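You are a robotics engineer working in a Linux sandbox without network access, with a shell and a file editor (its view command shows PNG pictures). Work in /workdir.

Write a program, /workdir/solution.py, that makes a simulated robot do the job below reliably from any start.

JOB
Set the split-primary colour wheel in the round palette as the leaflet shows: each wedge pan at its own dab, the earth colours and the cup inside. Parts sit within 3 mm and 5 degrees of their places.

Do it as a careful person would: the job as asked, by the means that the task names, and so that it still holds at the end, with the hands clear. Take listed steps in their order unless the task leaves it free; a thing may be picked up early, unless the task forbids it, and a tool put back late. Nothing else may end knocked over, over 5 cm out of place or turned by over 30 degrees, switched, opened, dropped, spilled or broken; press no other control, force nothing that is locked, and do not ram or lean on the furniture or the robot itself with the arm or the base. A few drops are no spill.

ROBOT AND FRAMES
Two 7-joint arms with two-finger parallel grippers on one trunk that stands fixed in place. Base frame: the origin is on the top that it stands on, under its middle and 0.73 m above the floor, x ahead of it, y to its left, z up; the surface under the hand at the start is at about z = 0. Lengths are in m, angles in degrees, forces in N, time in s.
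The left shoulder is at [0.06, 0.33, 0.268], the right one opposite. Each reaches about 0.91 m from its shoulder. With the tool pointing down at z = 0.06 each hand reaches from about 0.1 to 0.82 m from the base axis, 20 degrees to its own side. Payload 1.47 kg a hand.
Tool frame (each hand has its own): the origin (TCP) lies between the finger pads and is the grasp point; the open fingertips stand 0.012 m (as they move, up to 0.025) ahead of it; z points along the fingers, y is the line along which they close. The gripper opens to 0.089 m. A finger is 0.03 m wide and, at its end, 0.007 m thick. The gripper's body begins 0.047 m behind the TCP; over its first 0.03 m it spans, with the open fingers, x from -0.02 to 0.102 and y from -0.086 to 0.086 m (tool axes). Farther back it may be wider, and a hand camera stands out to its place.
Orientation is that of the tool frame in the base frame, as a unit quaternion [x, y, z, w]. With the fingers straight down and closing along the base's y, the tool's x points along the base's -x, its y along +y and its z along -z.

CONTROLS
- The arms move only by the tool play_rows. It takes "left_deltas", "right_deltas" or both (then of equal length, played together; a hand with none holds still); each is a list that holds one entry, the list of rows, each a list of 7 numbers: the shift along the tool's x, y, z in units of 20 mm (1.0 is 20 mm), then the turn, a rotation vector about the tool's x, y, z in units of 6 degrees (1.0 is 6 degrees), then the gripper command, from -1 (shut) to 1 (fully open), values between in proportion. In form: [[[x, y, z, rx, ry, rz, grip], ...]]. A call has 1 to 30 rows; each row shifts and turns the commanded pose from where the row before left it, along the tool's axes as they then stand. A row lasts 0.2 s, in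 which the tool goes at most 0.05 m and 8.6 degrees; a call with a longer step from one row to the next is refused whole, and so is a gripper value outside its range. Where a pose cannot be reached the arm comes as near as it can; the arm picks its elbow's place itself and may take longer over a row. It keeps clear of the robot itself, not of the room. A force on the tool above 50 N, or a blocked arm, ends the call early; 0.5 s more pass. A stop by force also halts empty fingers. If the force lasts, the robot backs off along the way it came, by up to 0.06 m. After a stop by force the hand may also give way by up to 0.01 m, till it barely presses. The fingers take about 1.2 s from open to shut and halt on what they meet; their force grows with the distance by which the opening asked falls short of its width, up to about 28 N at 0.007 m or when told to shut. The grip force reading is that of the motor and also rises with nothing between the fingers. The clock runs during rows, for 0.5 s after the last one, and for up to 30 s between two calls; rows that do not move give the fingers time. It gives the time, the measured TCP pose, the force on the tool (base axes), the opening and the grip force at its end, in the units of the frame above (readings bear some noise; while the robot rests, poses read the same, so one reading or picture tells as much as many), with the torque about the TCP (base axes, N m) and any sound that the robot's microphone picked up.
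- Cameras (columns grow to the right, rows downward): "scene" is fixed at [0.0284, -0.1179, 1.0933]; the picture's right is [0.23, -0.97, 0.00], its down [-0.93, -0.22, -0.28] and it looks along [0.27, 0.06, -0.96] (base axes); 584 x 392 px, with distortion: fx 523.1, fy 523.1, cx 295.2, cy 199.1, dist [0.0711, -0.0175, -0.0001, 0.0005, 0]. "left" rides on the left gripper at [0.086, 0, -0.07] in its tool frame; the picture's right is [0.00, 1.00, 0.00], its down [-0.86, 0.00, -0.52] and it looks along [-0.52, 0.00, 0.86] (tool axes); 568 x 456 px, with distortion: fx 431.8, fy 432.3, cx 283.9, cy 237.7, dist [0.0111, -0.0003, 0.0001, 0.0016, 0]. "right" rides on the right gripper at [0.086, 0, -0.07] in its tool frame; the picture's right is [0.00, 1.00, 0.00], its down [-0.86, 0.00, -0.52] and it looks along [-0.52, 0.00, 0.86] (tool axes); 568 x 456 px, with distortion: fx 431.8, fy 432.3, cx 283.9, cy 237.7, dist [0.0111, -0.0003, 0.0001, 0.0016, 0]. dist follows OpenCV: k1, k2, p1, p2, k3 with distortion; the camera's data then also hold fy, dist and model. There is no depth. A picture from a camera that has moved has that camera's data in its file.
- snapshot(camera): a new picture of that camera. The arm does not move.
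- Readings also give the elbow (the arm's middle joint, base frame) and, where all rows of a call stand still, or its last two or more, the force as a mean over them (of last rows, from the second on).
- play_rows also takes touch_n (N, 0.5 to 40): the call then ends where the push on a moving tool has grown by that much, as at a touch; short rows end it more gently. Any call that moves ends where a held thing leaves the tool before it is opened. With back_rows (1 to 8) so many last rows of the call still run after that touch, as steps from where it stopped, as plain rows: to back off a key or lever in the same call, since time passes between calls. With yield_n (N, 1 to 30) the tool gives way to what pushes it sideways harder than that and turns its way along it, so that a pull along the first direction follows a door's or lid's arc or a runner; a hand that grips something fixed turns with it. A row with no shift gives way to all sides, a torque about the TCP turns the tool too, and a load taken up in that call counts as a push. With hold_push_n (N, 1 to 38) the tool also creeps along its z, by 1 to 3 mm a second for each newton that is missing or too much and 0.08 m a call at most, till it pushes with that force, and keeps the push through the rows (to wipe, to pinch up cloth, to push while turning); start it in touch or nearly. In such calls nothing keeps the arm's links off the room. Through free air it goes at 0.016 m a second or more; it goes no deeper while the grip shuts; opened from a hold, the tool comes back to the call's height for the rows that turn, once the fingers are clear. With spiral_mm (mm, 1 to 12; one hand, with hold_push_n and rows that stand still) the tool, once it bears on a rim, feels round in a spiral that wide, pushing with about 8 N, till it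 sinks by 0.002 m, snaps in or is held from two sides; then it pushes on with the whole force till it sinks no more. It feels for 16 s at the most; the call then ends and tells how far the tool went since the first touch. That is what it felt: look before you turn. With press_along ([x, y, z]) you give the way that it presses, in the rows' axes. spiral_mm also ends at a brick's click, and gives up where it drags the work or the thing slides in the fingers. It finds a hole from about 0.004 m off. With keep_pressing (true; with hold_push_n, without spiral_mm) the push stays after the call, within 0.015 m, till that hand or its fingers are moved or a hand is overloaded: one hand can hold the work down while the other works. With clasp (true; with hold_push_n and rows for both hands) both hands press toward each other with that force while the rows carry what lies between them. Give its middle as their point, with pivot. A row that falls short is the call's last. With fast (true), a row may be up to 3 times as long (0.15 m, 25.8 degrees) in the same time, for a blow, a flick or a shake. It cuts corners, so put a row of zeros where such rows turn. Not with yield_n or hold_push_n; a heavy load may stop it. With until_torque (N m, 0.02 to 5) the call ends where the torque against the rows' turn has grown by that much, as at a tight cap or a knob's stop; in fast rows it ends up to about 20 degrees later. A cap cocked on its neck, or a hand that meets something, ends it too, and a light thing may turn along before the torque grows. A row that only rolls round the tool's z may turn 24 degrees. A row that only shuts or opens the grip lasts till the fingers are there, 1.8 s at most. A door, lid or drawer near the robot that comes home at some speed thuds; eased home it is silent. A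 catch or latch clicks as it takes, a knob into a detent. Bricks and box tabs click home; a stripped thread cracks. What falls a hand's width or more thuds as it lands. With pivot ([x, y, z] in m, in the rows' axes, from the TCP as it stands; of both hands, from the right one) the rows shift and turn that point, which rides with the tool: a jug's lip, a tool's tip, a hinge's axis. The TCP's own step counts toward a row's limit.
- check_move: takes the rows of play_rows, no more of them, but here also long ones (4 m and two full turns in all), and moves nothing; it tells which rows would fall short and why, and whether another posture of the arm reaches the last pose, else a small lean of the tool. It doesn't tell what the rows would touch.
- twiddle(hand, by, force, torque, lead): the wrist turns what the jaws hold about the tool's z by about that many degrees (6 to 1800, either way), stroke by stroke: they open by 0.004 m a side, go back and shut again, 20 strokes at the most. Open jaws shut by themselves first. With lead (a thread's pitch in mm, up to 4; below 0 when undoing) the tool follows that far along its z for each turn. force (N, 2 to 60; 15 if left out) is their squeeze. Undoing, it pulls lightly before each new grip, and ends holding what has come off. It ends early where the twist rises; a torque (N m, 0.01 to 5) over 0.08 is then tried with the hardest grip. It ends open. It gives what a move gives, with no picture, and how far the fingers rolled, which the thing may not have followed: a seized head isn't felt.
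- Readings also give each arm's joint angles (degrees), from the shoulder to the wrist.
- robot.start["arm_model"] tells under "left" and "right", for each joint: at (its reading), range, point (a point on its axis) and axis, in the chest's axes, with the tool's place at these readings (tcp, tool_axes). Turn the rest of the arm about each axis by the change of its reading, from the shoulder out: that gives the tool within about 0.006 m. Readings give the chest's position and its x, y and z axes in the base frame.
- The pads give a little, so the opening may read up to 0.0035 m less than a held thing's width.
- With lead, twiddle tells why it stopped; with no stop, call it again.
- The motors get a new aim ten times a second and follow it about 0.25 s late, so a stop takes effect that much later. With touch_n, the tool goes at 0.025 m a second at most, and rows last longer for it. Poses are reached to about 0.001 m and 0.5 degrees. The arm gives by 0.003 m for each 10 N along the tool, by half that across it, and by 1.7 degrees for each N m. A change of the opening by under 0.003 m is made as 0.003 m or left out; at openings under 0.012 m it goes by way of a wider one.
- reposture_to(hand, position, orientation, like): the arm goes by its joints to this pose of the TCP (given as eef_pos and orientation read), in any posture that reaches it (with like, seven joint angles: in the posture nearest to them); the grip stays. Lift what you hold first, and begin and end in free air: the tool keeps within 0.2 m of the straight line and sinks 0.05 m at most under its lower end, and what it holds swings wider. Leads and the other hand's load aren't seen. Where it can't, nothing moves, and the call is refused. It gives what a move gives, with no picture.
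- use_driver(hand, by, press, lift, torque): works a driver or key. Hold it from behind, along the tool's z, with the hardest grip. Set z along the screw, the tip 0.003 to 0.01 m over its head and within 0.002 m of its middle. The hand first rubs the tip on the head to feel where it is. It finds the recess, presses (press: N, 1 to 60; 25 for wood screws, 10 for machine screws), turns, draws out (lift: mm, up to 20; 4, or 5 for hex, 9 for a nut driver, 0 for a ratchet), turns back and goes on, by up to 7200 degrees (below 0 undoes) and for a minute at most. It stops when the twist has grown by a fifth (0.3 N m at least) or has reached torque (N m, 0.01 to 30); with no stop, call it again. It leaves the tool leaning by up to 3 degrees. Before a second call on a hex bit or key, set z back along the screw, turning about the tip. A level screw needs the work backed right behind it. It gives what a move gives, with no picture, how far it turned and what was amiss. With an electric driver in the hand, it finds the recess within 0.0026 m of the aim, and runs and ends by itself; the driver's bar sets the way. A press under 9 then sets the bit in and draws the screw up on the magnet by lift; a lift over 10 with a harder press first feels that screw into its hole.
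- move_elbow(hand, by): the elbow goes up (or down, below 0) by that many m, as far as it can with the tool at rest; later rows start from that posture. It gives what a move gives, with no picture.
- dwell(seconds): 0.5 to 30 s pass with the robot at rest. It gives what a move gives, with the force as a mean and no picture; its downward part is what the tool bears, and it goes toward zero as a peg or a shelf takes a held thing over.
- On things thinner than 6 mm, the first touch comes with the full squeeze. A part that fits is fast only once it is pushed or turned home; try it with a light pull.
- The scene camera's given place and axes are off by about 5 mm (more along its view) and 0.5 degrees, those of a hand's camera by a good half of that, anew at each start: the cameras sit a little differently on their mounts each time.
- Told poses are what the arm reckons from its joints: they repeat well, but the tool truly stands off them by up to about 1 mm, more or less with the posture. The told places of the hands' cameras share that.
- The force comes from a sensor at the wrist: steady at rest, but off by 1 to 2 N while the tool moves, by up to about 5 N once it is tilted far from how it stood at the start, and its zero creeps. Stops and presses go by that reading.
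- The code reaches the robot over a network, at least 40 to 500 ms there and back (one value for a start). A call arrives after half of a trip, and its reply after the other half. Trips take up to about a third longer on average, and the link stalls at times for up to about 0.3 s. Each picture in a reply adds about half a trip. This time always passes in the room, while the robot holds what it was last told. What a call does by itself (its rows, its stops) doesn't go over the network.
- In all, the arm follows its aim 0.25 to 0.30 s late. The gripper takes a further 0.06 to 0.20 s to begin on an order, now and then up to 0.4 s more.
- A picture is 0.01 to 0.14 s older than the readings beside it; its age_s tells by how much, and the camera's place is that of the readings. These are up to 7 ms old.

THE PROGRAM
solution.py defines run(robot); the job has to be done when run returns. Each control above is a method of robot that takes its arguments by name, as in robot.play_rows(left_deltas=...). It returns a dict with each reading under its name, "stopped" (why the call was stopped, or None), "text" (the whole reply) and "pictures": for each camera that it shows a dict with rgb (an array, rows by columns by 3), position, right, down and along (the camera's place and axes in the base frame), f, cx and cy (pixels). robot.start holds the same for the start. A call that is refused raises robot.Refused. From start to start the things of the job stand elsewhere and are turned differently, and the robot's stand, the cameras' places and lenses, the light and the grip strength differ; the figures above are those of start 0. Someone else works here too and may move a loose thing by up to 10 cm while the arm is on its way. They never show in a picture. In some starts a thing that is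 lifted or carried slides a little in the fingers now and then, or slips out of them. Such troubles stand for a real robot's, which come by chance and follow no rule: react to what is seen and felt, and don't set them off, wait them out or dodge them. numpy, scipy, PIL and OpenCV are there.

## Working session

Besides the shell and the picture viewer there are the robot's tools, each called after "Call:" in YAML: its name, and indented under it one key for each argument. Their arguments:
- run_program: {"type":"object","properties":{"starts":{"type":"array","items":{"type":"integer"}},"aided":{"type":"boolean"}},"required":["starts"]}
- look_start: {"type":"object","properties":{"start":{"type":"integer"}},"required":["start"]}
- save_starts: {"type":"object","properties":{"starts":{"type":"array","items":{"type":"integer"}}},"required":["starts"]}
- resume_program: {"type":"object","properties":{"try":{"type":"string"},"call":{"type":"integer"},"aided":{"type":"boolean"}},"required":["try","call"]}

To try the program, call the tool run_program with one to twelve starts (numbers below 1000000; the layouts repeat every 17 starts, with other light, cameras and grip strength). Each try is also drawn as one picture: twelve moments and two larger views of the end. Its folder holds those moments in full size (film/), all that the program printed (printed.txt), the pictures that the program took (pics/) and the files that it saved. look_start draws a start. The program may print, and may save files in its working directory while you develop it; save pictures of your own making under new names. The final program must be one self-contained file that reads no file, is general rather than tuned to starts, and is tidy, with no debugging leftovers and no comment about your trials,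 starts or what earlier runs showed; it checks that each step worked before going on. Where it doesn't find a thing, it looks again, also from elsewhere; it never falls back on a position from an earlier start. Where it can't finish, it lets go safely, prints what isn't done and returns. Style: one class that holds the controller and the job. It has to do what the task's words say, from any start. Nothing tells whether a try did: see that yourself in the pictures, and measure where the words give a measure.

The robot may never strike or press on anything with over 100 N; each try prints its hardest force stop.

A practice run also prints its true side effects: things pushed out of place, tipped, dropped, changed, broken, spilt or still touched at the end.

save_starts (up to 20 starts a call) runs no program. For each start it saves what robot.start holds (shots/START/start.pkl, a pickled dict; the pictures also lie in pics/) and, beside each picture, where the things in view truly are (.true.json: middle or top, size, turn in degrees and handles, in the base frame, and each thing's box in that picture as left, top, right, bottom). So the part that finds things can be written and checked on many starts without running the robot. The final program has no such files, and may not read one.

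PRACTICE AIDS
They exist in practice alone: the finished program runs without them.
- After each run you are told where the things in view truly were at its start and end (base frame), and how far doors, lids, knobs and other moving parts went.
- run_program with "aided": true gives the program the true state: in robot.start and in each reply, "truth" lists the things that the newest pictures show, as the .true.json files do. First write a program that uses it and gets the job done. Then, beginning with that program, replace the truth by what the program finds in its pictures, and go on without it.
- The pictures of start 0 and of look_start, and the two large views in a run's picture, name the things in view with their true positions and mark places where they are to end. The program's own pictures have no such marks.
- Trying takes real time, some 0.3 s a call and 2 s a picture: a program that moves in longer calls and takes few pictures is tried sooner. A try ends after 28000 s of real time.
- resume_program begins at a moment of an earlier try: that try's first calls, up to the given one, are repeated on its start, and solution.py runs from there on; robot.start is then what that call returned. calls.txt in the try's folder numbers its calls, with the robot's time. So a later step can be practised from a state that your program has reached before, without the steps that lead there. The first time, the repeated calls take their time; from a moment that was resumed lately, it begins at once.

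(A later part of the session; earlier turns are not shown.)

```bash
cd /workdir && cat src/a_head.py src/b_vision.py
```

```text
"""Sets the split-primary colour wheel into the round palette, in the leaflet's order."""
from types import SimpleNamespace as Record

import cv2
import numpy as np
from scipy.optimize import least_squares, linear_sum_assignment
from scipy.sparse import csc_matrix
from scipy.sparse.csgraph import dijkstra
from scipy.spatial.transform import Rotation

HANDS = ("left", "right")
SIDE, OTHER = {"left": 1, "right": -1}, {"left": "right", "right": "left"}
X, Y, Z = np.eye(3)
DOWN = np.diag([-1.0, 1.0, -1.0])

# The leaflet's steps: name -> (shape, bearing of its place in the palette, paint in percent of the board's grey).
STEPS = {
    "raw umber": ("pan", 210, (66, 46, 24)),
    "red sienna": ("pan", 270, (141, 55, 25)),
    "yellow ochre": ("pan", 330, (183, 135, 53)),
    "cool grey": ("pan", 30, (114, 119, 120)),
    "indigo": ("pan", 90, (35, 43, 79)),
    "sap green": ("pan", 150, (82, 106, 26)),
    "steel cup": ("cup", 0, (55, 55, 52)),
    "permanent rose": ("wedge", 20, (206, 64, 114)),
    "scarlet": ("wedge", 340, (179, 28, 17)),
    "lemon yellow": ("wedge", 220, (202, 187, 10)),
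    "gamboge": ("wedge", 260, (220, 148, 8)),
    "phthalo blue": ("wedge", 140, (15, 109, 153)),
    "ultramarine": ("wedge", 100, (33, 37, 166)),
    "mixed violet": ("wedge", 60, (103, 33, 128)),
    "mixed green": ("wedge", 180, (26, 127, 40)),
    "mixed orange": ("wedge", 300, (207, 87, 18)),
}
# The colour of a pan's bare bottom; the share of the light on an upright face; how much more a bevel catches.
BARE, SIDE_LIGHT, BEVEL_LIGHT = (160, 145, 115), 0.55, 1.4
# Sizes of the palette and of the board that it stands on.
RING = {"cup": 0.0, "pan": 0.049, "wedge": 0.0945}
BOARD_HALF, BOARD_TOP = np.array([0.14, 0.43]), 0.012
PALETTE_RADIUS, PALETTE_TOP, RECESS_FLOOR, DAB_RING = 0.126, 0.027, 0.020, 0.118

# Kinds of edge: between two colours, between two faces, and where a round face turns away.
BORDER, CREASE, SMOOTH = range(3)
# Pictures are kept as whole numbers, this many to a grey level.
GAIN = 100
# Grades of a fit, by the share of a shape's edges that the pictures bear out.
DOUBTFUL, LIKELY, SURE = 0.3, 0.34, 0.48

# The jaws' full opening; how far they shut past a part; how far they open from it in the palette, and elsewhere.
OPEN, SQUEEZE, RELEASE, LET_GO = 0.089, 0.008, 0.006, 0.012
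# A hand camera's place and its clearest line of sight, in tool axes.
CAMERA = np.array([0.086, 0.0, -0.07])
SIGHT = np.array([-0.39, 0.0, 0.92])
# The least height of the tool and its load while travelling, and the height from which they come down.
CRUISE, HOVER = 0.058, 0.072
# The cost of a hold above which a part is rather pushed to a better spot first.
POOR_HOLD = 31
REST = np.radians([0, 0, 0, 90, 0, 90, 0])
# Balls that cover the left arm in the posture REST: link, offset from the shoulder, radius.
ARM_BALLS = np.array([
    (0, 0, 0, -.22, .055), (0, 0, 0, -.17, .055), (0, 0, 0, -.12, .055), (0, 0, 0, -.07, .055),
    (1, 0, 0, 0, .06), (2, 0, -.075, 0, .06), (2, 0, -.04, .075, .06), (2, 0, 0, .14, .055),
    (3, .01, 0, .21, .055), (3, .0525, 0, .293, .055), (3, .0525, .07, .293, .055),
    (4, .12, .04, .34, .055), (4, .19, 0, .37, .05), (5, .26, .01, .37, .045),
    (5, .33, .06, .37, .04), (5, .395, .06, .37, .04), (6, .395, 0, .37, .05),
    (6, .471, 0, .37, .05), (6, .471, 0, .31, .045)])
# Balls that cover the scene camera's mast.
MAST_BALLS = np.array(
    [(0, 0, .04, .06), (.055, 0, .1, .04), (-.08, 0, .1, .04), (-.11, 0, .8, .09)]
    + [(-.2 * s, 0, .12 + .8 * s, .035) for s in np.linspace(0, 1, 16)])


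def unit(v):
    return v / np.maximum(np.linalg.norm(v, axis=-1, keepdims=True), 1e-12)


def length(v):
    return np.linalg.norm(v, axis=-1)


def turn(vector):
    """Rotation matrices from rotation vectors."""
    return Rotation.from_rotvec(vector).as_matrix()


def about(axis, degrees):
    return turn(np.multiply.outer(np.radians(degrees), axis))


def between(first, second):
    """The rotation vector, in base axes, that turns the first frame into the second."""
    return Rotation.from_matrix(second @ np.swapaxes(first, -1, -2)).as_rotvec()


def levelling(up):
    """The least rotation that makes a direction point straight up."""
    return turn(unit(np.cross(up, Z)) * np.arccos(np.clip(up[..., 2:], -1, 1)))


def placed(points, pos, rot):
    """Points of a body, at one pose or at a batch of poses."""
    return points @ np.swapaxes(rot, -1, -2) + np.asarray(pos)[..., None, :]


def nearest(points, others):
    """Each point's distance from the nearest of some others, as seen from above."""
    return length((points[:, None] - np.array(others))[..., :2]).min(1)


def circle(radius, count):
    return about(Z, np.arange(count) * 360 / count) @ X * radius


def trapezoid(inner, outer, inset):
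    """A ninth of the palette's outer ring, with its middle at the origin and x pointing outward."""
    near, far = (np.array([inner, outer]) * np.sin(np.pi / 9) - inset) / np.cos(np.pi / 9)
    return np.array([(inner, -near, 0), (outer, -far, 0), (outer, far, 0), (inner, near, 0)]) - RING["wedge"] * X


def side_normals(outline):
    return unit(np.cross(np.roll(outline, -1, 0) - outline, Z))


def prism_planes(outline, top, bottom):
    """A convex solid as rows of (outward normal, offset)."""
    normals = side_normals(outline)
    return np.vstack([np.c_[normals, (normals * outline).sum(1)], (0, 0, 1, top), (0, 0, -1, -bottom)])


def placed_planes(planes, pos, rot):
    planes = np.asarray(planes, float)
    normals = planes[:, :3] @ rot.T
    return np.c_[normals, planes[:, 3] + normals @ pos]


def distance_to(solids, points):
    """A lower bound on each point's distance from the nearest of some convex solids."""
    batches = np.array_split(points.reshape(-1, 3).T, 1 + points.size // 30000, axis=1)
    return np.concatenate([np.min([(solid[:, :3] @ batch - solid[:, 3:]).max(0) for solid in solids], 0)
                           for batch in batches]).reshape(points.shape[:-1])


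def fingertip(width):
    """How far the fingertips stand ahead of the TCP at this opening."""
    return np.sqrt(0.0547 ** 2 - (0.035 - (OPEN - width) / 2) ** 2) - 0.03


def gripper_balls(width):
    """Balls (x, y, z, radius) that cover the gripper and its camera, in tool axes."""
    finger = [(x, .0035, z, .0037) for x in (-.0118, -.004, .004, .0118) for z in (-.0032, -.011, -.02, -.032)]
    finger += [(0, .0065, -.017, .0065), (0, .007, -.027, .007), (0, .011, -.042, .011),
               (0, .02, -.058, .016), (0, .035, -.076, .018)]
    half = np.array(finger) + (0, width / 2, fingertip(width), 0)
    half = np.vstack([half, (0, .03, -.075, .028), (0, .016, -.11, .04)])
    body = [(0, 0, -.075, .028), (0, 0, -.155, .045), (.093, 0, -.081, .021), (.065, 0, -.1, .015),
            (-.04, 0, -.098, .026)]
    return np.vstack([half, half * (1, -1, 1, 1), body])


def links(arm, joints):
    """Rotation and shift of every link, for a batch of joint angles."""
    angles = np.atleast_2d(joints) - arm.zero
    rot, shift = [np.tile(np.eye(3), (len(angles), 1, 1))], [np.zeros((len(angles), 3))]
    for j in range(7):
        rot.append(rot[-1] @ turn(angles[:, j, None] * arm.axis[j]))
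        shift.append(shift[-1] + (rot[-2] - rot[-1]) @ arm.point[j])
    return np.stack(rot, 1), np.stack(shift, 1)


def forward(arm, joints):
    """Tool pose, joint axes and ball centres, for a batch of joint angles."""
    rot, shift = links(arm, joints)
    return Record(
        pos=rot[:, 7] @ arm.pos + shift[:, 7], rot=rot[:, 7] @ arm.rot,
        axis=np.einsum("njab,jb->nja", rot[:, :7], arm.axis),
        point=np.einsum("njab,jb->nja", rot[:, :7], arm.point) + shift[:, :7],
        balls=np.einsum("njab,jb->nja", rot[:, arm.link], arm.balls) + shift[:, arm.link])


def inverse(arm, joints, pos, rot, steps, free=np.ones(7)):
    """Joint angles for a batch of tool poses by damped least squares, and which poses they reach."""
    for _ in range(steps):
        now = forward(arm, joints)
        error = np.c_[pos - now.pos, between(now.rot, rot)]
        rates = np.concatenate([np.cross(now.axis, now.pos[:, None] - now.point), now.axis], 2) * free[:, None]
        step = (rates @ np.linalg.solve(rates.swapaxes(1, 2) @ rates + 1e-4 * np.eye(6), error[..., None]))[..., 0]
        joints = joints + step / np.maximum(1, abs(step).max(1, keepdims=True) / 0.5)
        joints[:, 6] = (joints[:, 6] + np.pi) % (2 * np.pi) - np.pi
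        joints[:, :6] = np.clip(joints[:, :6], *arm.limits[:, :6])
    return joints, (length(error) < 0.001) & (abs(joints[:, 6]) < arm.limits[1, 6] - 0.1)


def build_arm(start, hand):
    """The arm's model in the base frame, referred to the posture REST."""
    told = start["arm_model"][hand]
    chest, axes = np.array(start["chest position"]), np.array(start["chest axes"])
    arm = Record(zero=np.radians(told["at"]), point=told["point"] @ axes + chest, axis=unit(told["axis"] @ axes),
                 pos=told["tcp"] @ axes + chest, rot=Rotation.from_matrix((told["tool_axes"] @ axes).T).as_matrix(),
                 limits=np.radians(np.add(told["range"], (2, -2))).T, link=ARM_BALLS[:, 0].astype(int))
    arm.balls = arm.point[0] + ARM_BALLS[:, 1:4] * (1, SIDE[hand], 1)
    rest = forward(arm, REST)
    arm.zero, arm.point, arm.axis, arm.pos, arm.rot = REST, rest.point[0], rest.axis[0], rest.pos[0], rest.rot[0]
    return arm


def ball_gaps(centres, radii, others, other_radii):
    """For each ball of a batch, the gap to the nearest of some other balls."""
    squares = ((centres ** 2).sum(-1)[..., None] + (others ** 2).sum(-1)[..., None, :]
               - 2 * centres @ np.swapaxes(others, -1, -2))
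    return (np.sqrt(np.maximum(squares, 0)) - other_radii).min(-1) - radii


def edge_row(first, last, left, right, kind, spacing=0.004):
    """Samples of an edge: point, direction, the normals of the faces on its left and right, length and kind."""
    count = max(1, round(length(last - first) / spacing))
    return [np.r_[first + (last - first) * share, unit(last - first), left, right, length(last - first) / count, kind]
            for share in 0.5 + 0.92 * (np.arange(count) - (count - 1) / 2) / count]


def border(outline, dark_inside, spacing=0.004):
    """Samples of a level outline that has a bright and a dark side."""
    outline = outline[::-1] if dark_inside else outline
    return [row for first, last in zip(outline, np.roll(outline, -1, 0))
            for row in edge_row(first, last, Z, Z, BORDER, spacing)]


def build_shape(kind, section, height, rim, chamfer):
    """A pan or the cup, from its outline at a given inset, with the attitudes in which to look for it."""
    rise = Z * height / 2
    top, knee, foot = section(0) + rise, section(0) - rise + 0.0025 * Z, section(chamfer) - rise
    normals, is_round = side_normals(top), len(top) > 4
    rows = border(section(rim) + rise, True)
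    for k, normal in enumerate(normals):
        after, bevel = (k + 1) % len(top), BEVEL_LIGHT * unit(0.0025 * normal - chamfer * Z)
        rows += edge_row(top[k], top[after], Z, normal, CREASE)
        rows += edge_row(knee[k], knee[after], normal, bevel, SMOOTH)
        rows += edge_row(foot[k], foot[after], bevel, -Z, CREASE)
        rows += edge_row(knee[k], top[k], normals[k - 1], normal, SMOOTH if is_round else CREASE, height / 5)
    if is_round:
        attitudes = [(yaw, 0, tilt) for tilt, step in ((0, 360), (180, 360), (17, 45), (35, 30), (60, 20), (90, 12))
                     for yaw in range(0, 360, step)]
    else:
        tilts = [(0, 0), (0, 180), (-20, 90), (200, 90)] + [(hinge, 25) for hinge in range(0, 360, 45)]
        tilts += [(hinge, tilt) for hinge in (90, 270) for tilt in (58, 90, 155)]
        attitudes = [(yaw, *tilt) for tilt in tilts for yaw in range(0, 360, 10)]
    yaw, hinge, tilt = np.array(attitudes).T
    return Record(kind=kind, is_round=is_round, height=height, edges=np.array(rows),
                  corners=np.vstack([top, top - 2 * rise]), planes=prism_planes(top, height / 2, -height / 2),
                  paint=np.array(border(section(0.008) + rise, True))[:, :3], tilts=tilt,
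                  attitudes=about(Z, yaw + hinge) @ about(X, tilt) @ about(Z, -hinge))


def build_palette():
    rows = border(circle(PALETTE_RADIUS, 90), False, 0.01) + border(circle(0.019, 24), True)
    for kind, bearing, _ in STEPS.values():
        if kind != "cup":
            outline = circle(0.01595, 24) if kind == "pan" else trapezoid(0.0782, 0.1108, 0.0022)
            rows += border((outline + RING[kind] * X) @ about(Z, bearing).T, True, 0.005)
    return Record(kind="palette", edges=np.array(rows))


def build_leaflet():
    """The leaflet on its stand, about the middle of its lower edge."""
    sheet = np.array([(.135, .21, .265), (0, .21, 0), (0, -.21, 0), (.135, -.21, .265)])
    face = unit(np.cross(sheet[1] - sheet[0], sheet[2] - sheet[1]))
    rows = [row for first, last in zip(sheet, sheet[1:]) for row in edge_row(first, last, face, face, CREASE, 0.01)]
    return Record(kind="leaflet", edges=np.array(rows), corners=np.vstack([sheet, (.195, .21, 0), (.195, -.21, 0)]),
                  planes=np.array([(*face, .006), (0, 0, 1, .27), (0, 1, 0, .216), (0, -1, 0, .216)]))


SHAPES = {
    "wedge": build_shape("wedge", lambda inset: trapezoid(.079 + inset, .11 - inset, .003 + inset), .02, .0017, .0015),
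    "pan": build_shape("pan", lambda inset: circle(.0151 - inset, 24), .02, .0017, .0015),
    "cup": build_shape("cup", lambda inset: circle(.0181 - inset, 24), .04, .003, .001),
}
PALETTE, LEAFLET = build_palette(), build_leaflet()


def project(view, points):
    pixels = (points - view.pos) @ view.rot @ view.lens.T
    return pixels[..., :2] / np.maximum(pixels[..., 2:], 1e-3)


def sample(image, pixels):
    """The image's values at an array of pixels with two leading axes."""
    return cv2.remap(image, pixels.astype(np.float32), None, cv2.INTER_LINEAR)


def from_above(view, image, corner, step, size):
    """The image laid on a level plane, from a corner on; rows go along x and columns along y."""
    plane = view.lens @ view.rot.T @ np.c_[step * Y, step * X, corner - view.pos]
    return cv2.warpPerspective(image, plane, size[::-1], flags=cv2.INTER_LINEAR | cv2.WARP_INVERSE_MAP)


def hide(view, solids):
    """The view without what these convex solids, given by their corners, cover."""
    clear = view.clear.copy()
    for corners in solids:
        corners = corners[(corners - view.pos) @ view.rot[:, 2] > 0.02]
        if len(corners):
            cv2.fillConvexPoly(clear, cv2.convexHull(project(view, corners).round().astype(np.int32)), 0)
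    return Record(**{**vars(view), "clear": clear})


def hull(part, spare):
    """The corners of a part as it lies, moved outward by a margin."""
    return placed(part.shape.corners + spare * unit(part.shape.corners), part.pos, part.rot)


def visible_edges(shape, pos, rot, eye):
    """The edge samples that an eye sees, for a batch of poses. The face that looks up more is the brighter one."""
< truncated lines 312-333 >
... + reach / found.pixel.mean()
    steps = np.arange(-int(span) - 3, int(span) + 4)
    line = pixels[:, None] + steps[:, None] * across[:, None]
    du, dv = sample(view.du, line), sample(view.dv, line)
    fall, stray = (-(du * way[:, :1, None] + dv * way[:, 1:, None]) for way in np.float32([across, along]))
    fall = length(np.where(found.signed[:, None, None], fall.clip(0), fall))
    contrast = (fall[:, 3:-3] - (fall[:, :-6] + fall[:, 6:]) / 2).clip(0) / (sample(view.grain, line)[:, 3:-3] + 1e-6)
    merit = (contrast / (contrast + 1) * (1 - length(stray) / (fall + 1e-6))[:, 3:-3].clip(0)
             * (fall[:, 3:-3] >= fall[:, 2:-4]) * (fall[:, 3:-3] > fall[:, 4:-2]))
    best, rows = (merit * np.exp(-0.4 * (steps[3:-3] / span) ** 2)).argmax(1), np.arange(len(pixels))
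    before, peak, after = (fall[rows, best + k] for k in (2, 3, 4))
    fraction = (0.5 * (after - before) / np.maximum(2 * peak - before - after, 1e-6)).clip(-1, 1)
    found.offset = (steps[best + 3] + fraction) * found.pixel
    found.merit = merit[rows, best]
    found.weight = found.weight * sample(view.clear, line)[:, 2:-2].min(1)
    found.normal = np.c_[across, -(across * rays[:, :2]).sum(1) / np.maximum(rays[:, 2], 0.02)] @ view.rot.T
    return found


def fit(views, shape, pos, rot, reaches=(.004, .003, .002, .0015, .001), spread=(.01, .01, .01, .3, .3, .3),
        axes=np.eye(3)):
    """Moves a batch of poses till the shape's edges lie on the pictures' edges; spread tells how sure they are."""
    home, count = (pos, rot), len(pos)
    stiffness = np.kron(np.eye(2), axes) / np.square(spread) @ np.kron(np.eye(2), axes.T)
    for reach in reaches:
        found = [vars(match(view, shape, pos, rot, reach)) for view in views]
        found = Record(**{key: np.concatenate([one[key][one["weight"] > 0] for one in found]) for key in found[0]})
        member = found.owner == np.arange(count)[:, None]
        rates = np.c_[found.normal, np.cross(found.points - pos[found.owner], found.normal)]
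        products = (rates[:, :, None] * rates[:, None]).reshape(-1, 36)
        pull = np.c_[home[0] - pos, between(rot, home[1])] @ stiffness
        trust = found.merit ** 2 * found.weight * np.where(found.signed, 1, 0.4) / 0.004 / found.pixel ** 2
        miss, scale = found.offset, 0.5 * found.pixel + 0.25 * reach
        for slack in (3, 1.5, 1, 1):
            weight = member * trust / (1 + (miss / scale / slack) ** 2) ** 2
            information = (weight @ products).reshape(-1, 6, 6) + stiffness
            step = np.linalg.solve(information, (weight @ (rates * found.offset[:, None]) + pull)[..., None])[..., 0]
            miss = found.offset - (rates * step[found.owner]).sum(1)
        pos, rot = pos + step[:, :3], turn(step[:, 3:]) @ rot
    support = found.merit / (1 + (miss / scale / 2) ** 4)
    weight = found.weight[:, None] * np.c_[np.ones(len(miss)), (unit(found.normal * (1, 1, 0)) @ circle(1, 16).T) ** 6]
    seen = member @ weight
    share = member @ (support[:, None] * weight) / (seen + 0.003)
    quality = (share[:, 0] + share.min(1)) / 2
    return [Record(shape=shape, pos=pos[k], rot=rot[k], quality=quality[k], seen=seen[k, 0],
                   score=(quality[k] - 0.25) * seen[k, 0] / len(views)) for k in range(count)]


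def refit(views, thing, **options):
    return fit(views, thing.shape, thing.pos[None], thing.rot[None], **options)[0]


def slopes_from_above(view, corner, step, size):
    """On a level plane: the bearing in which the picture darkens, how distinctly, and where it is clear."""
    image = cv2.GaussianBlur(np.float32(from_above(view, view.rgb, corner, step, size)), (0, 0), 0.6)
    dx, dy = (-cv2.Sobel(image, -1, k, 1 - k, scale=1 / 8) for k in (0, 1))
    channel = (dx ** 2 + dy ** 2).argmax(2)[..., None]
    dx, dy = (np.take_along_axis(slope, channel, 2)[..., 0] for slope in (dx, dy))
    power = dx ** 2 + dy ** 2
    clear = cv2.erode(from_above(view, view.clear, corner, step, size), np.ones((5, 5)))
    grain = np.float32(from_above(view, view.grain, corner, step, size))
    return np.arctan2(dy, dx), clear * power / (power + 2 * grain ** 2 + 1e-6), clear


def edge_maps(view, corner, size):
    """On a level plane, in millimetres: what speaks for an edge of each of 16 bearings, unsigned and then signed."""
    bearing, strength, clear = slopes_from_above(view, corner, 0.001, size)
    maps = np.array([cv2.GaussianBlur(cv2.dilate(strength * np.cos(bearing - k * np.pi / 8).clip(0) ** 8,
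                                                 np.ones((3, 3))), (0, 0), 1.2) for k in range(16)])
    return (np.concatenate([np.maximum(maps, np.roll(maps, 8, 0)) - 0.1, maps]) - 0.25) * clear


def edge_votes(view, maps, corner, slide, shape, pos, rot):
    """How well the edge maps bear out each of some poses, slid each way in steps of 2 mm."""
    window = np.lib.stride_tricks.sliding_window_view(maps, (2 * slide + 1,) * 2, (1, 2))[..., ::2, ::2]
    seen = visible_edges(shape, pos, rot, view.pos)
    rays = seen.points - view.pos
    cell = ((view.pos + rays * (corner[2] - view.pos[2]) / rays[:, 2:] - corner)[:, :2] * 1000 - slide).round()
    dark = np.cross(rays, seen.along)
    channel = (np.arctan2(dark[:, 1], dark[:, 0]) * 8 / np.pi).round() % 16 + 16 * seen.signed
    keys = np.ravel_multi_index(np.c_[channel, cell].astype(int).T, window.shape[:3], "clip")
    keys, column = np.unique(keys, return_inverse=True)
    weights = csc_matrix((seen.weight.astype(np.float32), (seen.owner, column)), (len(pos), len(keys)))
    return sum(weights[:, batch] @ window[np.unravel_index(keys[batch], window.shape[:3])].reshape(len(batch), -1)
               for batch in np.array_split(range(len(keys)), 1 + len(keys) // 2000))


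def search(views, spot, floors, shapes, radius):
    """Fits of the given shapes to whatever lies near a spot, resting at one of the given heights; best first."""
    half, slide = int(1000 * radius) + 80, 2 * int(500 * radius)
    corner = np.r_[spot[:2] - half / 1000, np.mean(floors) + 0.02]
    maps = [edge_maps(view, corner, (2 * half + 1,) * 2) for view in views]
    fits = []
    for shape in shapes:
        rot, places, merit = shape.attitudes, [], []
        for floor in floors:
            pos = spot * (1, 1, 0) + np.outer(floor - (rot[:, 2] @ shape.corners.T).min(1), Z)
            votes = sum(edge_votes(*pair, corner, slide, shape, pos, rot) for pair in zip(views, maps))
            pos[:, :2] += (2 * np.c_[np.divmod(votes.argmax(1), slide + 1)] - slide) / 1000
            places.extend(pos)
            merit.extend(votes.max(1))
        order = np.argsort(merit)[::-1]
        tilts = shape.tilts[order % len(rot)]
        picks = np.unique(np.concatenate([order[:3]] + [order[tilts == tilt][:3] for tilt in (0, 90, 180)]))
        fits += fit(views, shape, np.array(places)[picks], rot[picks % len(rot)])
    for found in fits:
        found.score += paint_evidence(views, found)
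    return sorted(fits, key=lambda found: -found.score)


def face_colour(view, part, end=1):
    """The colour of a part's top (or bottom) against the board's grey, and how squarely the view shows that face."""
    pixels = project(view, placed(part.shape.paint * (1, 1, end), part.pos, part.rot))[None]
    clear = sample(view.clear, pixels)[0] > 0
    if clear.mean() < 0.5:
        return np.ones(3), 0
    colour = (np.median(sample(view.rgb, pixels)[0, clear], 0) / GAIN + 2) / view.grey
    return colour, max(0, end * unit(view.pos - part.pos) @ part.rot[:, 2] - 0.15)


def paint_evidence(views, part):
    """Speaks for a pose that has paint on the pan's top, and against one that has it on its bottom."""
    if part.shape.kind == "cup":
        return 0
    palest, if_bare, weight = (0.58, -0.3, 0.02) if part.shape.is_round else (0.48, -1, 0.04)
    total = 0
    for view in views:
        for end, least in ((1, if_bare), (-1, 0)):
            colour, facing = face_colour(view, part, end)
            total += end * np.sqrt(facing) * np.clip((palest - colour.min() / colour.max()) / 0.12, least, 1)
    return weight * total / len(views)


def find_disc(view, near, radius):
    """Where a view shows the palette's bright outline best within some distance of a point, and how well."""
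    step, ring = 0.002, int(PALETTE_RADIUS / 0.002) + 3
    half = int(radius / step) + ring
    corner = np.r_[near[:2] - half * step, PALETTE_TOP]
    bearing, strength, _ = slopes_from_above(view, corner, step, (2 * half + 1,) * 2)
    offsets = np.mgrid[-ring:ring + 1, -ring:ring + 1]
    band = np.exp(-0.5 * (np.hypot(*offsets) - PALETTE_RADIUS / step) ** 2)
    kernels = band / band.sum() * offsets * step / PALETTE_RADIUS
    votes = sum(cv2.filter2D(strength * part(bearing), -1, kernel)
                for part, kernel in zip((np.cos, np.sin), kernels))[ring:-ring, ring:-ring]
    return votes.max(), corner + step * np.r_[np.add(np.unravel_index(votes.argmax(), votes.shape), ring), 0]


def tint(colour):
    """A colour without its brightness."""
    colour = np.asarray(colour, float) + 8
    return colour / colour.sum(-1, keepdims=True) - 1 / 3


def paint_of(views, part):
    """The paint's colour in percent of the board's grey, as if it faced up; None if no view shows it."""
    colours, facing = map(np.array, zip(*(face_colour(view, part) for view in views)))
    if facing.max() < 0.1:
        return None
    return 100 * np.average(colours, 0, facing ** 2) / (SIDE_LIGHT + (1 - SIDE_LIGHT) * part.rot[2, 2])


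def colour_miss(seen, wanted):
    """How unlike two colours are; hue counts most, since light and glare change the rest."""
    depth = tint(seen) @ unit(tint(wanted))
    return ((length(tint(seen)) ** 2 - depth ** 2) / 0.025 ** 2 + (depth - length(tint(wanted))) ** 2 / 0.07 ** 2
            + np.log(np.sum(seen) / np.sum(wanted)) ** 2 / 0.35 ** 2)


def painted_end(views, part):
    """Which end (1 or -1) of a pan on its side holds the paint; the glossy bottom mirrors the bench."""
    paints, votes = [colour for kind, _, colour in STEPS.values() if kind == part.shape.kind], 0
    for view in views:
        for end in (1, -1):
            colour, facing = face_colour(view, part, end)
            bare, *painted = (colour_miss(100 * colour / SIDE_LIGHT, wanted) for wanted in [BARE] + paints)
            votes += end * facing * np.clip(bare - min(painted), -3, 10)
    return 1 if votes >= 0 else -1


def dab_votes(view, centre):
    """For each whole degree that the palette may be turned by, how well its dabs fit the view."""
    pixels = project(view, centre + circle(DAB_RING, 360))[None]
    seen, clear = tint(sample(view.rgb, pixels)[0] / GAIN), sample(view.clear, pixels)[0]
    wanted = np.zeros((360, 3))
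    for kind, bearing, colour in STEPS.values():
        if kind == "wedge":
            wanted[bearing - 8:bearing + 9] = unit(tint(colour))
    seen = (seen - np.median(seen[clear > 0], 0)) * clear[:, None]
    seen /= length(seen)[:, None] + 0.08
    return np.array([(np.roll(wanted, degrees, 0) * seen).sum() for degrees in range(360)])


def corner_map(views, corner, step, size):
    """On a level plane, how strongly the views show edges of more than one direction: where things may lie."""
    total, count = 0, 0.3
    for view in views:
        bearing, strength, clear = slopes_from_above(view, corner, step, size)
        every, *aligned = (cv2.GaussianBlur(strength ** 3 * part, (0, 0), 0.012 / step)
                           for part in (1, np.cos(2 * bearing), np.sin(2 * bearing)))
        total, count = total + (every - np.hypot(*aligned)) * clear, count + clear
    return total / count


def ways_to_hold(shape):
    """Tool frames in the part's axes, with the least and greatest width between the jaws and a cost."""
    if shape.is_round:
        across = 2 * shape.planes[0, 3]
        jaws = [(axis, across, across, 0) for axis in circle(1, 24)]
    else:
        jaws = [(X, .031, .031, 0), (-X, .031, .031, 0), (Y, .049, .072, 16), (-Y, .049, .072, 16)]
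    jaws += [(axis, shape.height, shape.height, 3) for axis in (Z, -Z)]
    for axis, least, most, cost in jaws:
        ahead = X if abs(axis[2]) > 0.5 else -Z
        for frame in about(axis, np.arange(0, 360, 15)) @ np.c_[np.cross(axis, ahead), axis, ahead]:
            if least == most or frame[2, 2] < -0.6:
                yield frame, least, most, cost


def purposes(shape, frame, plain, up_now):
    """What a hold may serve for: (into the palette?, the part's axis that will point up, tips' height, cost)."""
    back, lean = -frame[:, 2], np.degrees(np.arccos(np.clip(-frame[2, 2], -1, 1)))
    if plain and lean < 1:
        yield from ((True, Z, shape.height / 2 + rise, 300 * rise) for rise in (.0005, .0025, .0045))
    if abs(frame[2, 1]) < 0.5:
        for rest in (0, 15, 30):
            if rest <= lean < rest + 65:
                yield False, about(unit(np.cross(Z, back)), rest) @ Z, .004, 10 + rest / 12
        if shape.is_round and 25 < lean < 155:
            yield False, unit(back * (1, 1, 0)), .004, 20
        elif 95 < lean < 155:
            yield False, max(-shape.planes[:4, :3], key=back.dot), .004, 19
        if lean < 35:
            yield False, Z, shape.height - 0.007, 13
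    elif shape.kind != "cup":
        yield False, unit(back + 1.1 * Z), .002, 11
    yield False, up_now, .004, 22


def holds(part, sunk):
    """Every hold that covers enough of a part, sunk so far in a recess, and keeps the gripper off the ground."""
    shape, up_now, found = part.shape, part.rot[2], []
    for frame, least, most, cost in ways_to_hold(shape):
        steep = -frame[:, 2] @ up_now
        if steep < 0.42 or least < most and up_now[2] < 0.9:
            continue
        width = (least + most) / 2
        balls = gripper_balls(width)
        for final, up, height, extra in purposes(shape, frame, cost == 0, up_now):
            tips = 0.008 * frame[:, 2]
            for axis, clear in [(up, height)] if final else [(up_now, max(height, sunk + 0.002)), (up, height)]:
                way = axis - frame[:, 1] * (frame[:, 1] @ axis)
                dip = abs(axis @ frame) @ (0.015, 0.007 + (width + LET_GO) / 2, 0)
                tips = tips + way * max(0, (shape.corners @ axis).min() + clear + dip - tips @ axis) / (way @ axis)
            pos = tips - fingertip(width) * frame[:, 2]
            span = shape.height * Z if abs(frame[2, 1]) < 0.5 else -0.03 * frame[:, 2]
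            spine = (np.outer(np.linspace(-0.4, 0.5, 10), span) - tips) @ frame
            cover = np.mean((abs(spine[:, 0]) < 0.014) & (spine[:, 2] < -0.001))
            lowest = (placed(balls[:, :3], pos, frame) @ up - balls[:, 3]).min() - (shape.corners @ up).min()
            if cover > 0.25 and lowest > 0.003:
                found.append(Record(pos=pos, rot=frame, least=least, most=most, final=final, up=up,
                                    cost=cost + extra + (1 - steep) + (1 - cover) + 2 * abs(frame[:, 1] @ up_now)))
    return found
```

```bash
cd /workdir && cat src/c_motion.py
```

```text
class ColourWheel:
    """The controller of the two arms, and the job that they do."""

    def __init__(self, robot):
        self.robot = robot
        self.reading = robot.start
        self.arms = {hand: build_arm(robot.start, hand) for hand in HANDS}
        self.aim = {hand: self.tool(hand) for hand in HANDS}
        self.parked = {hand: self.limb(hand) for hand in HANDS}
        self.opening = {hand: OPEN for hand in HANDS}
        self.mount = {hand: np.zeros(6) for hand in HANDS}
        self.grey = {hand: np.full(3, 110.0) for hand in HANDS}
        self.random = np.random.default_rng(0)
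        self.palette = self.board = self.leaflet = self.held = self.active = self.last_place = None
        self.parts, self.failed, self.blocked = [], [], []

    # ---- readings

    def tool(self, hand):
        return (np.array(self.reading[hand + "_eef_pos"]),
                Rotation.from_quat(self.reading[hand + "_orientation"]).as_matrix())

    def joints(self, hand):
        return np.radians(self.reading[hand + "_joint angles"])

    def width(self, hand):
        return self.reading[hand + "_gripper_width"]

    # ---- free space

    def room(self):
        """Bench, walls, shelf, leaflet, board and palette; until they are found, a tight cell round the robot."""
        bench = np.array([(0, 0, 1.0, 0)])
        if self.board is None:
            shoulder = self.arms["left"].point[0] * (1, 1, 0)
            cell = [[(0, -1, 0, -.15)], [(-1, 0, 0, -.62)], [(-1, 0, 0, -.24), (0, 0, -1, -.76)],
                    [(-.89, 0, .45, -.34), (0, 0, 1, .27)]]
            return [bench] + [placed_planes(solid, shoulder, np.eye(3)) for solid in cell]
        reach, span = BOARD_HALF
        fixed = [[(0, -1, 0, -.668)], [(-1, 0, 0, -.385)], [(-1, 0, 0, -.01), (0, 0, -1, -.75)],
                 [(1, 0, 0, reach), (-1, 0, 0, reach), (0, 1, 0, span), (0, -1, 0, span), (0, 0, 1, BOARD_TOP)]]
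        if self.leaflet:
            leaflet = placed_planes(LEAFLET.planes, self.leaflet.pos, self.leaflet.rot)
        else:
            leaflet = placed_planes(LEAFLET.planes + np.outer((-.14, 0, .1, .1), (0, 0, 0, 1)),
                                    self.board.pos, self.board.rot)
        palette = prism_planes(circle(PALETTE_RADIUS + 0.001, 24), 0, -PALETTE_TOP)
        return ([bench, leaflet, placed_planes(palette, self.palette.pos, np.eye(3))]
                + [placed_planes(solid, self.board.pos, self.board.rot) for solid in fixed])

    def obstacles(self, without=None):
        return self.room() + [placed_planes(part.shape.planes, part.pos, part.rot)
                              for part in self.parts if part is not without and part is not self.held]

    def limb(self, hand):
        """Balls that cover an arm and then its gripper, as they stand."""
        tool = gripper_balls(self.width(hand))
        return np.vstack([np.c_[forward(self.arms[hand], self.joints(hand)).balls[0], ARM_BALLS[:, 4]],
                          np.c_[placed(tool[:, :3], *self.tool(hand)), tool[:, 3]]])

    def tool_gaps(self, balls, pos, rot, without=None):
        """The gap between the tool and everything but the robot, for a batch of poses."""
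        return (distance_to(self.obstacles(without), placed(balls[:, :3], pos, rot)) - balls[:, 3]).min(-1)

    def arm_gaps(self, hand, joints, balls):
        """Spare room of each ball, for a batch of postures: the arm's from everything, the tool's from the robot."""
        arm, other = self.arms[hand], OTHER[hand]
        other = self.parked[other] if other == self.active else self.limb(other)
        now, radii = forward(arm, joints), ARM_BALLS[:, 4]
        rest = np.vstack([MAST_BALLS, other[other[:, 3] > 0.005] + (0, 0, 0, 0.015)])
        tool = placed(balls[:, :3], now.pos, now.rot)
        moving, upper, wrist = arm.link >= 2, arm.link <= 3, arm.link >= 5
        return np.hstack([
            np.minimum(distance_to(self.room(), now.balls[:, moving]) - 0.022,
                       now.balls[:, moving, 2] - 0.055) - radii[moving],
            ball_gaps(now.balls[:, moving], radii[moving], rest[:, :3], rest[:, 3]) - 0.025,
            ball_gaps(now.balls[:, wrist], radii[wrist], now.balls[:, upper], radii[upper]) - 0.008,
            ball_gaps(tool, balls[:, 3], rest[:, :3], rest[:, 3]) - 0.025,
            ball_gaps(tool, balls[:, 3], now.balls[:, upper], radii[upper]) - 0.025,
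            ball_gaps(tool, balls[:, 3], now.balls[:, arm.link == 5], radii[arm.link == 5]) - 0.015])

    def postures(self, hand, ways, rot, balls):
        """For straight ways (a batch of point lists), the best posture at the start of each and its cost."""
        arm = self.arms[hand]
        seeds = np.array([(-swivel, -0.2, swivel, 2.0, *wrist, 0) for swivel in (0, -0.6, 0.6, -1.2, 1.2, -1.7, 1.7)
                          for wrist in ((0, 1.2), (-1.4, 1.2), (1.4, 1.2), (-2.7, -0.9), (2.7, -0.9))])
        owner = np.repeat(np.arange(len(ways)), len(seeds))
        toward = ways[owner, 0] - arm.point[0]
        first = np.tile(seeds, (len(ways), 1))
        first[:, 0] += np.arctan2(toward[:, 1], toward[:, 0]) * arm.axis[0, 2]
        first, good = inverse(arm, first, ways[owner, 0], rot[owner], 22, 1.0 * (np.arange(7) != 2))
        joints, gap = first, self.arm_gaps(hand, first, balls).min(1)
        for k in range(1, ways.shape[1]):
            onward, reached = inverse(arm, joints, ways[owner, k], rot[owner], 5)
            good &= reached & (abs(onward - joints).max(1) < 0.4)
            joints, gap = onward, np.minimum(gap, self.arm_gaps(hand, onward, balls).min(1))
        cost = (0.3 * abs(first[:, 2]) + 0.15 * abs(first[:, 4]) + 0.12 * abs(first - self.joints(hand)).max(1)
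                + 40 * np.maximum(0, 0.02 - gap) + 2 * np.maximum(0, 0.7 - first[:, 3]))
        cost = np.where(good & (gap > 0), cost, np.inf).reshape(len(ways), -1)
        return cost.min(1), first.reshape(len(ways), -1, 7)[np.arange(len(ways)), cost.argmin(1)]

    def choose(self, hand, ways, rot, cost, balls):
        """The cheapest of some ways that the arm can follow, as (index, posture, cost), or None."""
        order = np.argsort(cost)[:np.isfinite(cost).sum()]
        best = None
        for batch in np.split(order, range(24, len(order), 24)):
            if not len(batch) or best and best[2] < cost[batch[0]] + 0.4:
                break
            total, joints = self.postures(hand, ways[batch], rot[batch], balls)
            total += cost[batch]
            k = total.argmin()
            if total[k] < (best[2] if best else np.inf):
                best = batch[k], joints[k], total[k]
        return best

    def travel_gaps(self, hand, joints):
        """Spare room of each ball of the arm, the tool and its load, on a move through free air."""
        balls = gripper_balls(self.width(hand))
        if self.held is not None and hand == self.active:
            corners = placed(self.held.shape.corners, *self.held.in_hand)
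            balls = np.vstack([balls, np.c_[corners, np.zeros(len(corners))]])
        now = forward(self.arms[hand], joints)
        centres = placed(balls[:, :3], now.pos, now.rot)
        room = np.minimum(distance_to(self.obstacles(), centres) - 0.008, centres[..., 2] - CRUISE)
        return np.hstack([room - balls[:, 3], self.arm_gaps(hand, joints, balls)])

    def passable(self, hand, first, last, allowed):
        """Whether the straight line between two postures is free and keeps the tool near its own straight line."""
        share = np.linspace(0, 1, 6 + int(abs(last - first) @ (40, 40, 30, 30, 15, 15, 8)))[:, None]
        joints = first + share * (last - first)
        pos = forward(self.arms[hand], joints).pos
        return (length(pos - pos[0] - share * (pos[-1] - pos[0])).max() < 0.17
                and pos[:, 2].min() > min(pos[0, 2], pos[-1, 2]) - 0.04
                and (self.travel_gaps(hand, joints) >= allowed).all())

    def route(self, hand, goal, direct):
        """Postures that lead to the goal along free straight lines in joint space, or None."""
        arm, ends = self.arms[hand], np.array([self.joints(hand), goal])
        at = forward(arm, ends)
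        raised = [inverse(arm, ends, at.pos + rise * Z, at.rot, 8)[0] for rise in (0.04, 0.12, 0.25)]
        middle = forward(arm, ends.mean(0))
        raised += [inverse(arm, ends.mean(0), middle.pos + rise * Z, middle.rot, 8)[0] for rise in (0.02, 0.05, 0.12)]
        share, spread = self.random.random((2, 150, 1))
        scattered = ends[0] + share * (goal - ends[0]) + 0.6 * spread * self.random.normal(size=(150, 7))
        nodes = np.clip(np.vstack(raised + [scattered]), *arm.limits)
        nodes = np.vstack([ends, nodes[self.travel_gaps(hand, nodes).min(1) > 0.002][:60]])
        allowed = np.minimum(0, self.travel_gaps(hand, nodes) - 0.003)
        pos = forward(arm, nodes).pos
        cost = 0.4 + length(nodes[:, None] - nodes) + 4 * length(pos[:, None] - pos)
        if not direct:
            cost[0, 1] = cost[1, 0] = np.inf
        checked = set()
        for _ in range(400):
            onward = dijkstra(cost, indices=1, return_predecessors=True)[1]
            if onward[0] < 0:
                return None
            path = [0]
            while path[-1] != 1:
                a, b = path[-1], onward[path[-1]]
                if (a, b) not in checked and not self.passable(hand, nodes[a], nodes[b], allowed[[a, b]].min(0)):
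                    cost[a, b] = cost[b, a] = np.inf
                    break
                checked.add((a, b))
                path.append(b)
            else:
                return nodes[path[1:]]
        return None

    # ---- moves

    def is_short(self, hand, joints):
        """Whether a hop is short enough: one that sways a load may get a detour, and near a wall none must."""
        first = self.joints(hand)
        at = forward(self.arms[hand], np.linspace(first, joints, 3))
        halfway = turn(between(at.rot[0], at.rot[2]) / 2) @ at.rot[0]
        if self.held and length(halfway[2] - at.rot[1, 2]) > 0.17:
            return False
        elbow = at.balls[:, self.arms[hand].link == 3]
        return abs(joints - first)[:4].max() < 0.5 or distance_to(self.room(), elbow).min() > 0.14

    def swing(self, hand, joints, pos, rot):
        """Goes by the joints to a pose, in as many hops as it takes; tells whether it got there."""
        share = 1
        for _ in range(50):
            like = self.joints(hand) + share * (joints - self.joints(hand))
            at = forward(self.arms[hand], like)
            aim = (pos, rot) if share == 1 else (at.pos[0], at.rot[0])
            if self.is_short(hand, like) and self.hop(hand, like, *aim):
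                if self.reading["stopped"] or share == 1:
                    return not self.reading["stopped"]
                share *= 2
            elif share < 0.01:
                break
            else:
                share /= 2
        return False

    def hop(self, hand, joints, pos, rot):
        """One move by the joints; tells whether the robot took it on."""
        try:
            self.reading = self.robot.reposture_to(hand=hand, position=pos.tolist(), like=np.degrees(joints).tolist(),
                                                   orientation=Rotation.from_matrix(rot).as_quat().tolist())
        except self.robot.Refused:
            return False
        self.aim[hand] = self.tool(hand) if self.reading["stopped"] else (pos, rot)
        return True

    def travel(self, hand, joints, pos, rot):
        """Goes through free air to a pose and posture, backing off from what it meets; tells if it got there."""
        for direct in (True, False, False):
            route = self.route(hand, joints, direct)
            if route is None:
                continue
            at = forward(self.arms[hand], route)
            at.pos[-1], at.rot[-1] = pos, rot
            for leg in zip(route, at.pos, at.rot):
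                back = self.joints(hand), *self.tool(hand)
                if not self.swing(hand, *leg):
                    break
            else:
                return length(self.tool(hand)[0] - pos) < 0.01
            if self.reading["stopped"]:
                if "left the tool" not in self.reading["stopped"]:
                    self.swing(hand, *back)
                break
        return False

    def rows(self, hand, pos, rot, step):
        """Rows that lead in a straight line from the commanded pose to another."""
        start, frame = self.aim[hand]
        twist = frame.T @ between(frame, rot)
        count = int(max(length(pos - start) / step, np.degrees(length(twist)) / 6)) + 1
        return [[*((frame @ turn(twist * k / count)).T @ (pos - start) / count / 0.02).tolist(),
                 *(np.degrees(twist) / count / 6).tolist(), float(2 * self.opening[hand] / OPEN - 1)]
                for k in range(count)]

    def move(self, hand, pos, rot=None, step=0.02, **options):
        """Moves the tool along a straight line; tells whether it went all the way."""
        start, frame = self.aim[hand]
        rot = frame if rot is None else rot
        rows = self.rows(hand, pos, rot, max(step, length(pos - start) / 29))
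        self.reading = self.robot.play_rows(**{hand + "_deltas": [rows]}, **options)
        stopped = self.reading["stopped"]
        if not stopped:
            self.aim[hand] = pos, rot
        elif "as was asked" in stopped:
            way = unit(pos - start)
            self.aim[hand] = start + way * (way @ (self.tool(hand)[0] - start)), rot
        else:
            self.aim[hand] = self.tool(hand)
        return not stopped

    def in_reach(self, hand, pos, rot):
        answer = self.robot.check_move(**{hand + "_deltas": [self.rows(hand, pos, rot, 0.02)]})
        return "fall short" not in answer["text"]

    def grip(self, hand, opening):
        self.opening[hand] = float(np.clip(opening, 0, OPEN))
        self.move(hand, self.aim[hand][0])

    def park(self, hand):
        """Takes the hand up over its own end of the bench, so far round that the shoulder leaves the palette free."""
        ahead, heights, yaws = (grid.ravel() for grid in np.meshgrid(
            [0.25, -0.05, -0.2, -0.35], [0.3, 0.25], [90, 60, 120], indexing="ij"))
        base = self.arms[hand].point[0] * (1, 1, 0)
        pos, rot = base + np.outer(ahead, X) + np.outer(heights, Z), about(Z, -SIDE[hand] * yaws) @ DOWN
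        cost = 0.4 * np.arange(len(pos))
        if self.board:
            pos[:, 1] = self.board.pos[1] + SIDE[hand] * 0.51
            shoulder = base + SIDE[hand] * 0.075 * unit(np.cross(pos - base, Z))
            cost += 400 * np.maximum(0, 0.27 - nearest(shoulder, [self.palette.pos]))
        best = self.choose(hand, pos[:, None], rot, cost, gripper_balls(OPEN))
        if best:
            self.travel(hand, best[1], pos[best[0]], rot[best[0]])
        self.parked[hand] = self.limb(hand)

    def use(self, hand):
        """Gives the bench to this hand."""
        if self.active not in (None, hand):
            self.park(self.active)
        self.active = hand

    def look(self, hand, target, distance, side=Z):
        """A picture of a point, taken as nearly as may be from the given side; None if it can't be had."""
        self.use(hand)
        if not self.held and self.opening[hand] < OPEN:
            self.grip(hand, OPEN)
        yaw, lean, away = (grid.ravel() for grid in np.meshgrid(
            np.arange(0, 360, 20), [23, 10, 0, -12, -25], [distance, distance + 0.06, distance + 0.15]))
        rot = about(Z, yaw) @ DOWN @ about(Y, lean)
        sight = rot @ SIGHT
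        pos = target - rot @ CAMERA - away[:, None] * sight
        cost = 3 * length(sight + unit(side)) + 6 * (away - distance) + abs(lean) / 100
        balls = gripper_balls(self.width(hand))
        line = target - np.linspace(0.07, 0.25, 8)[:, None] * sight[:, None]
        columns = np.vstack([np.c_[arm.balls, ARM_BALLS[:, 4]][arm.link <= 1] for arm in self.arms.values()])
        free = ((self.tool_gaps(balls, pos, rot) > 0.02) & (distance_to(self.room(), line).min(1) > 0.005)
                & (ball_gaps(line, 0.015, columns[:, :3], columns[:, 3]).min(1) > 0)
                & ((placed(balls[:, :3], pos, rot)[..., 2] - balls[:, 3]).min(1) > CRUISE + 0.01))
        best = self.choose(hand, pos[:, None], rot, np.where(free, cost, np.inf), balls)
        if best and self.travel(hand, best[1], pos[best[0]], rot[best[0]]):
            return self.snap(hand)
        return None
```

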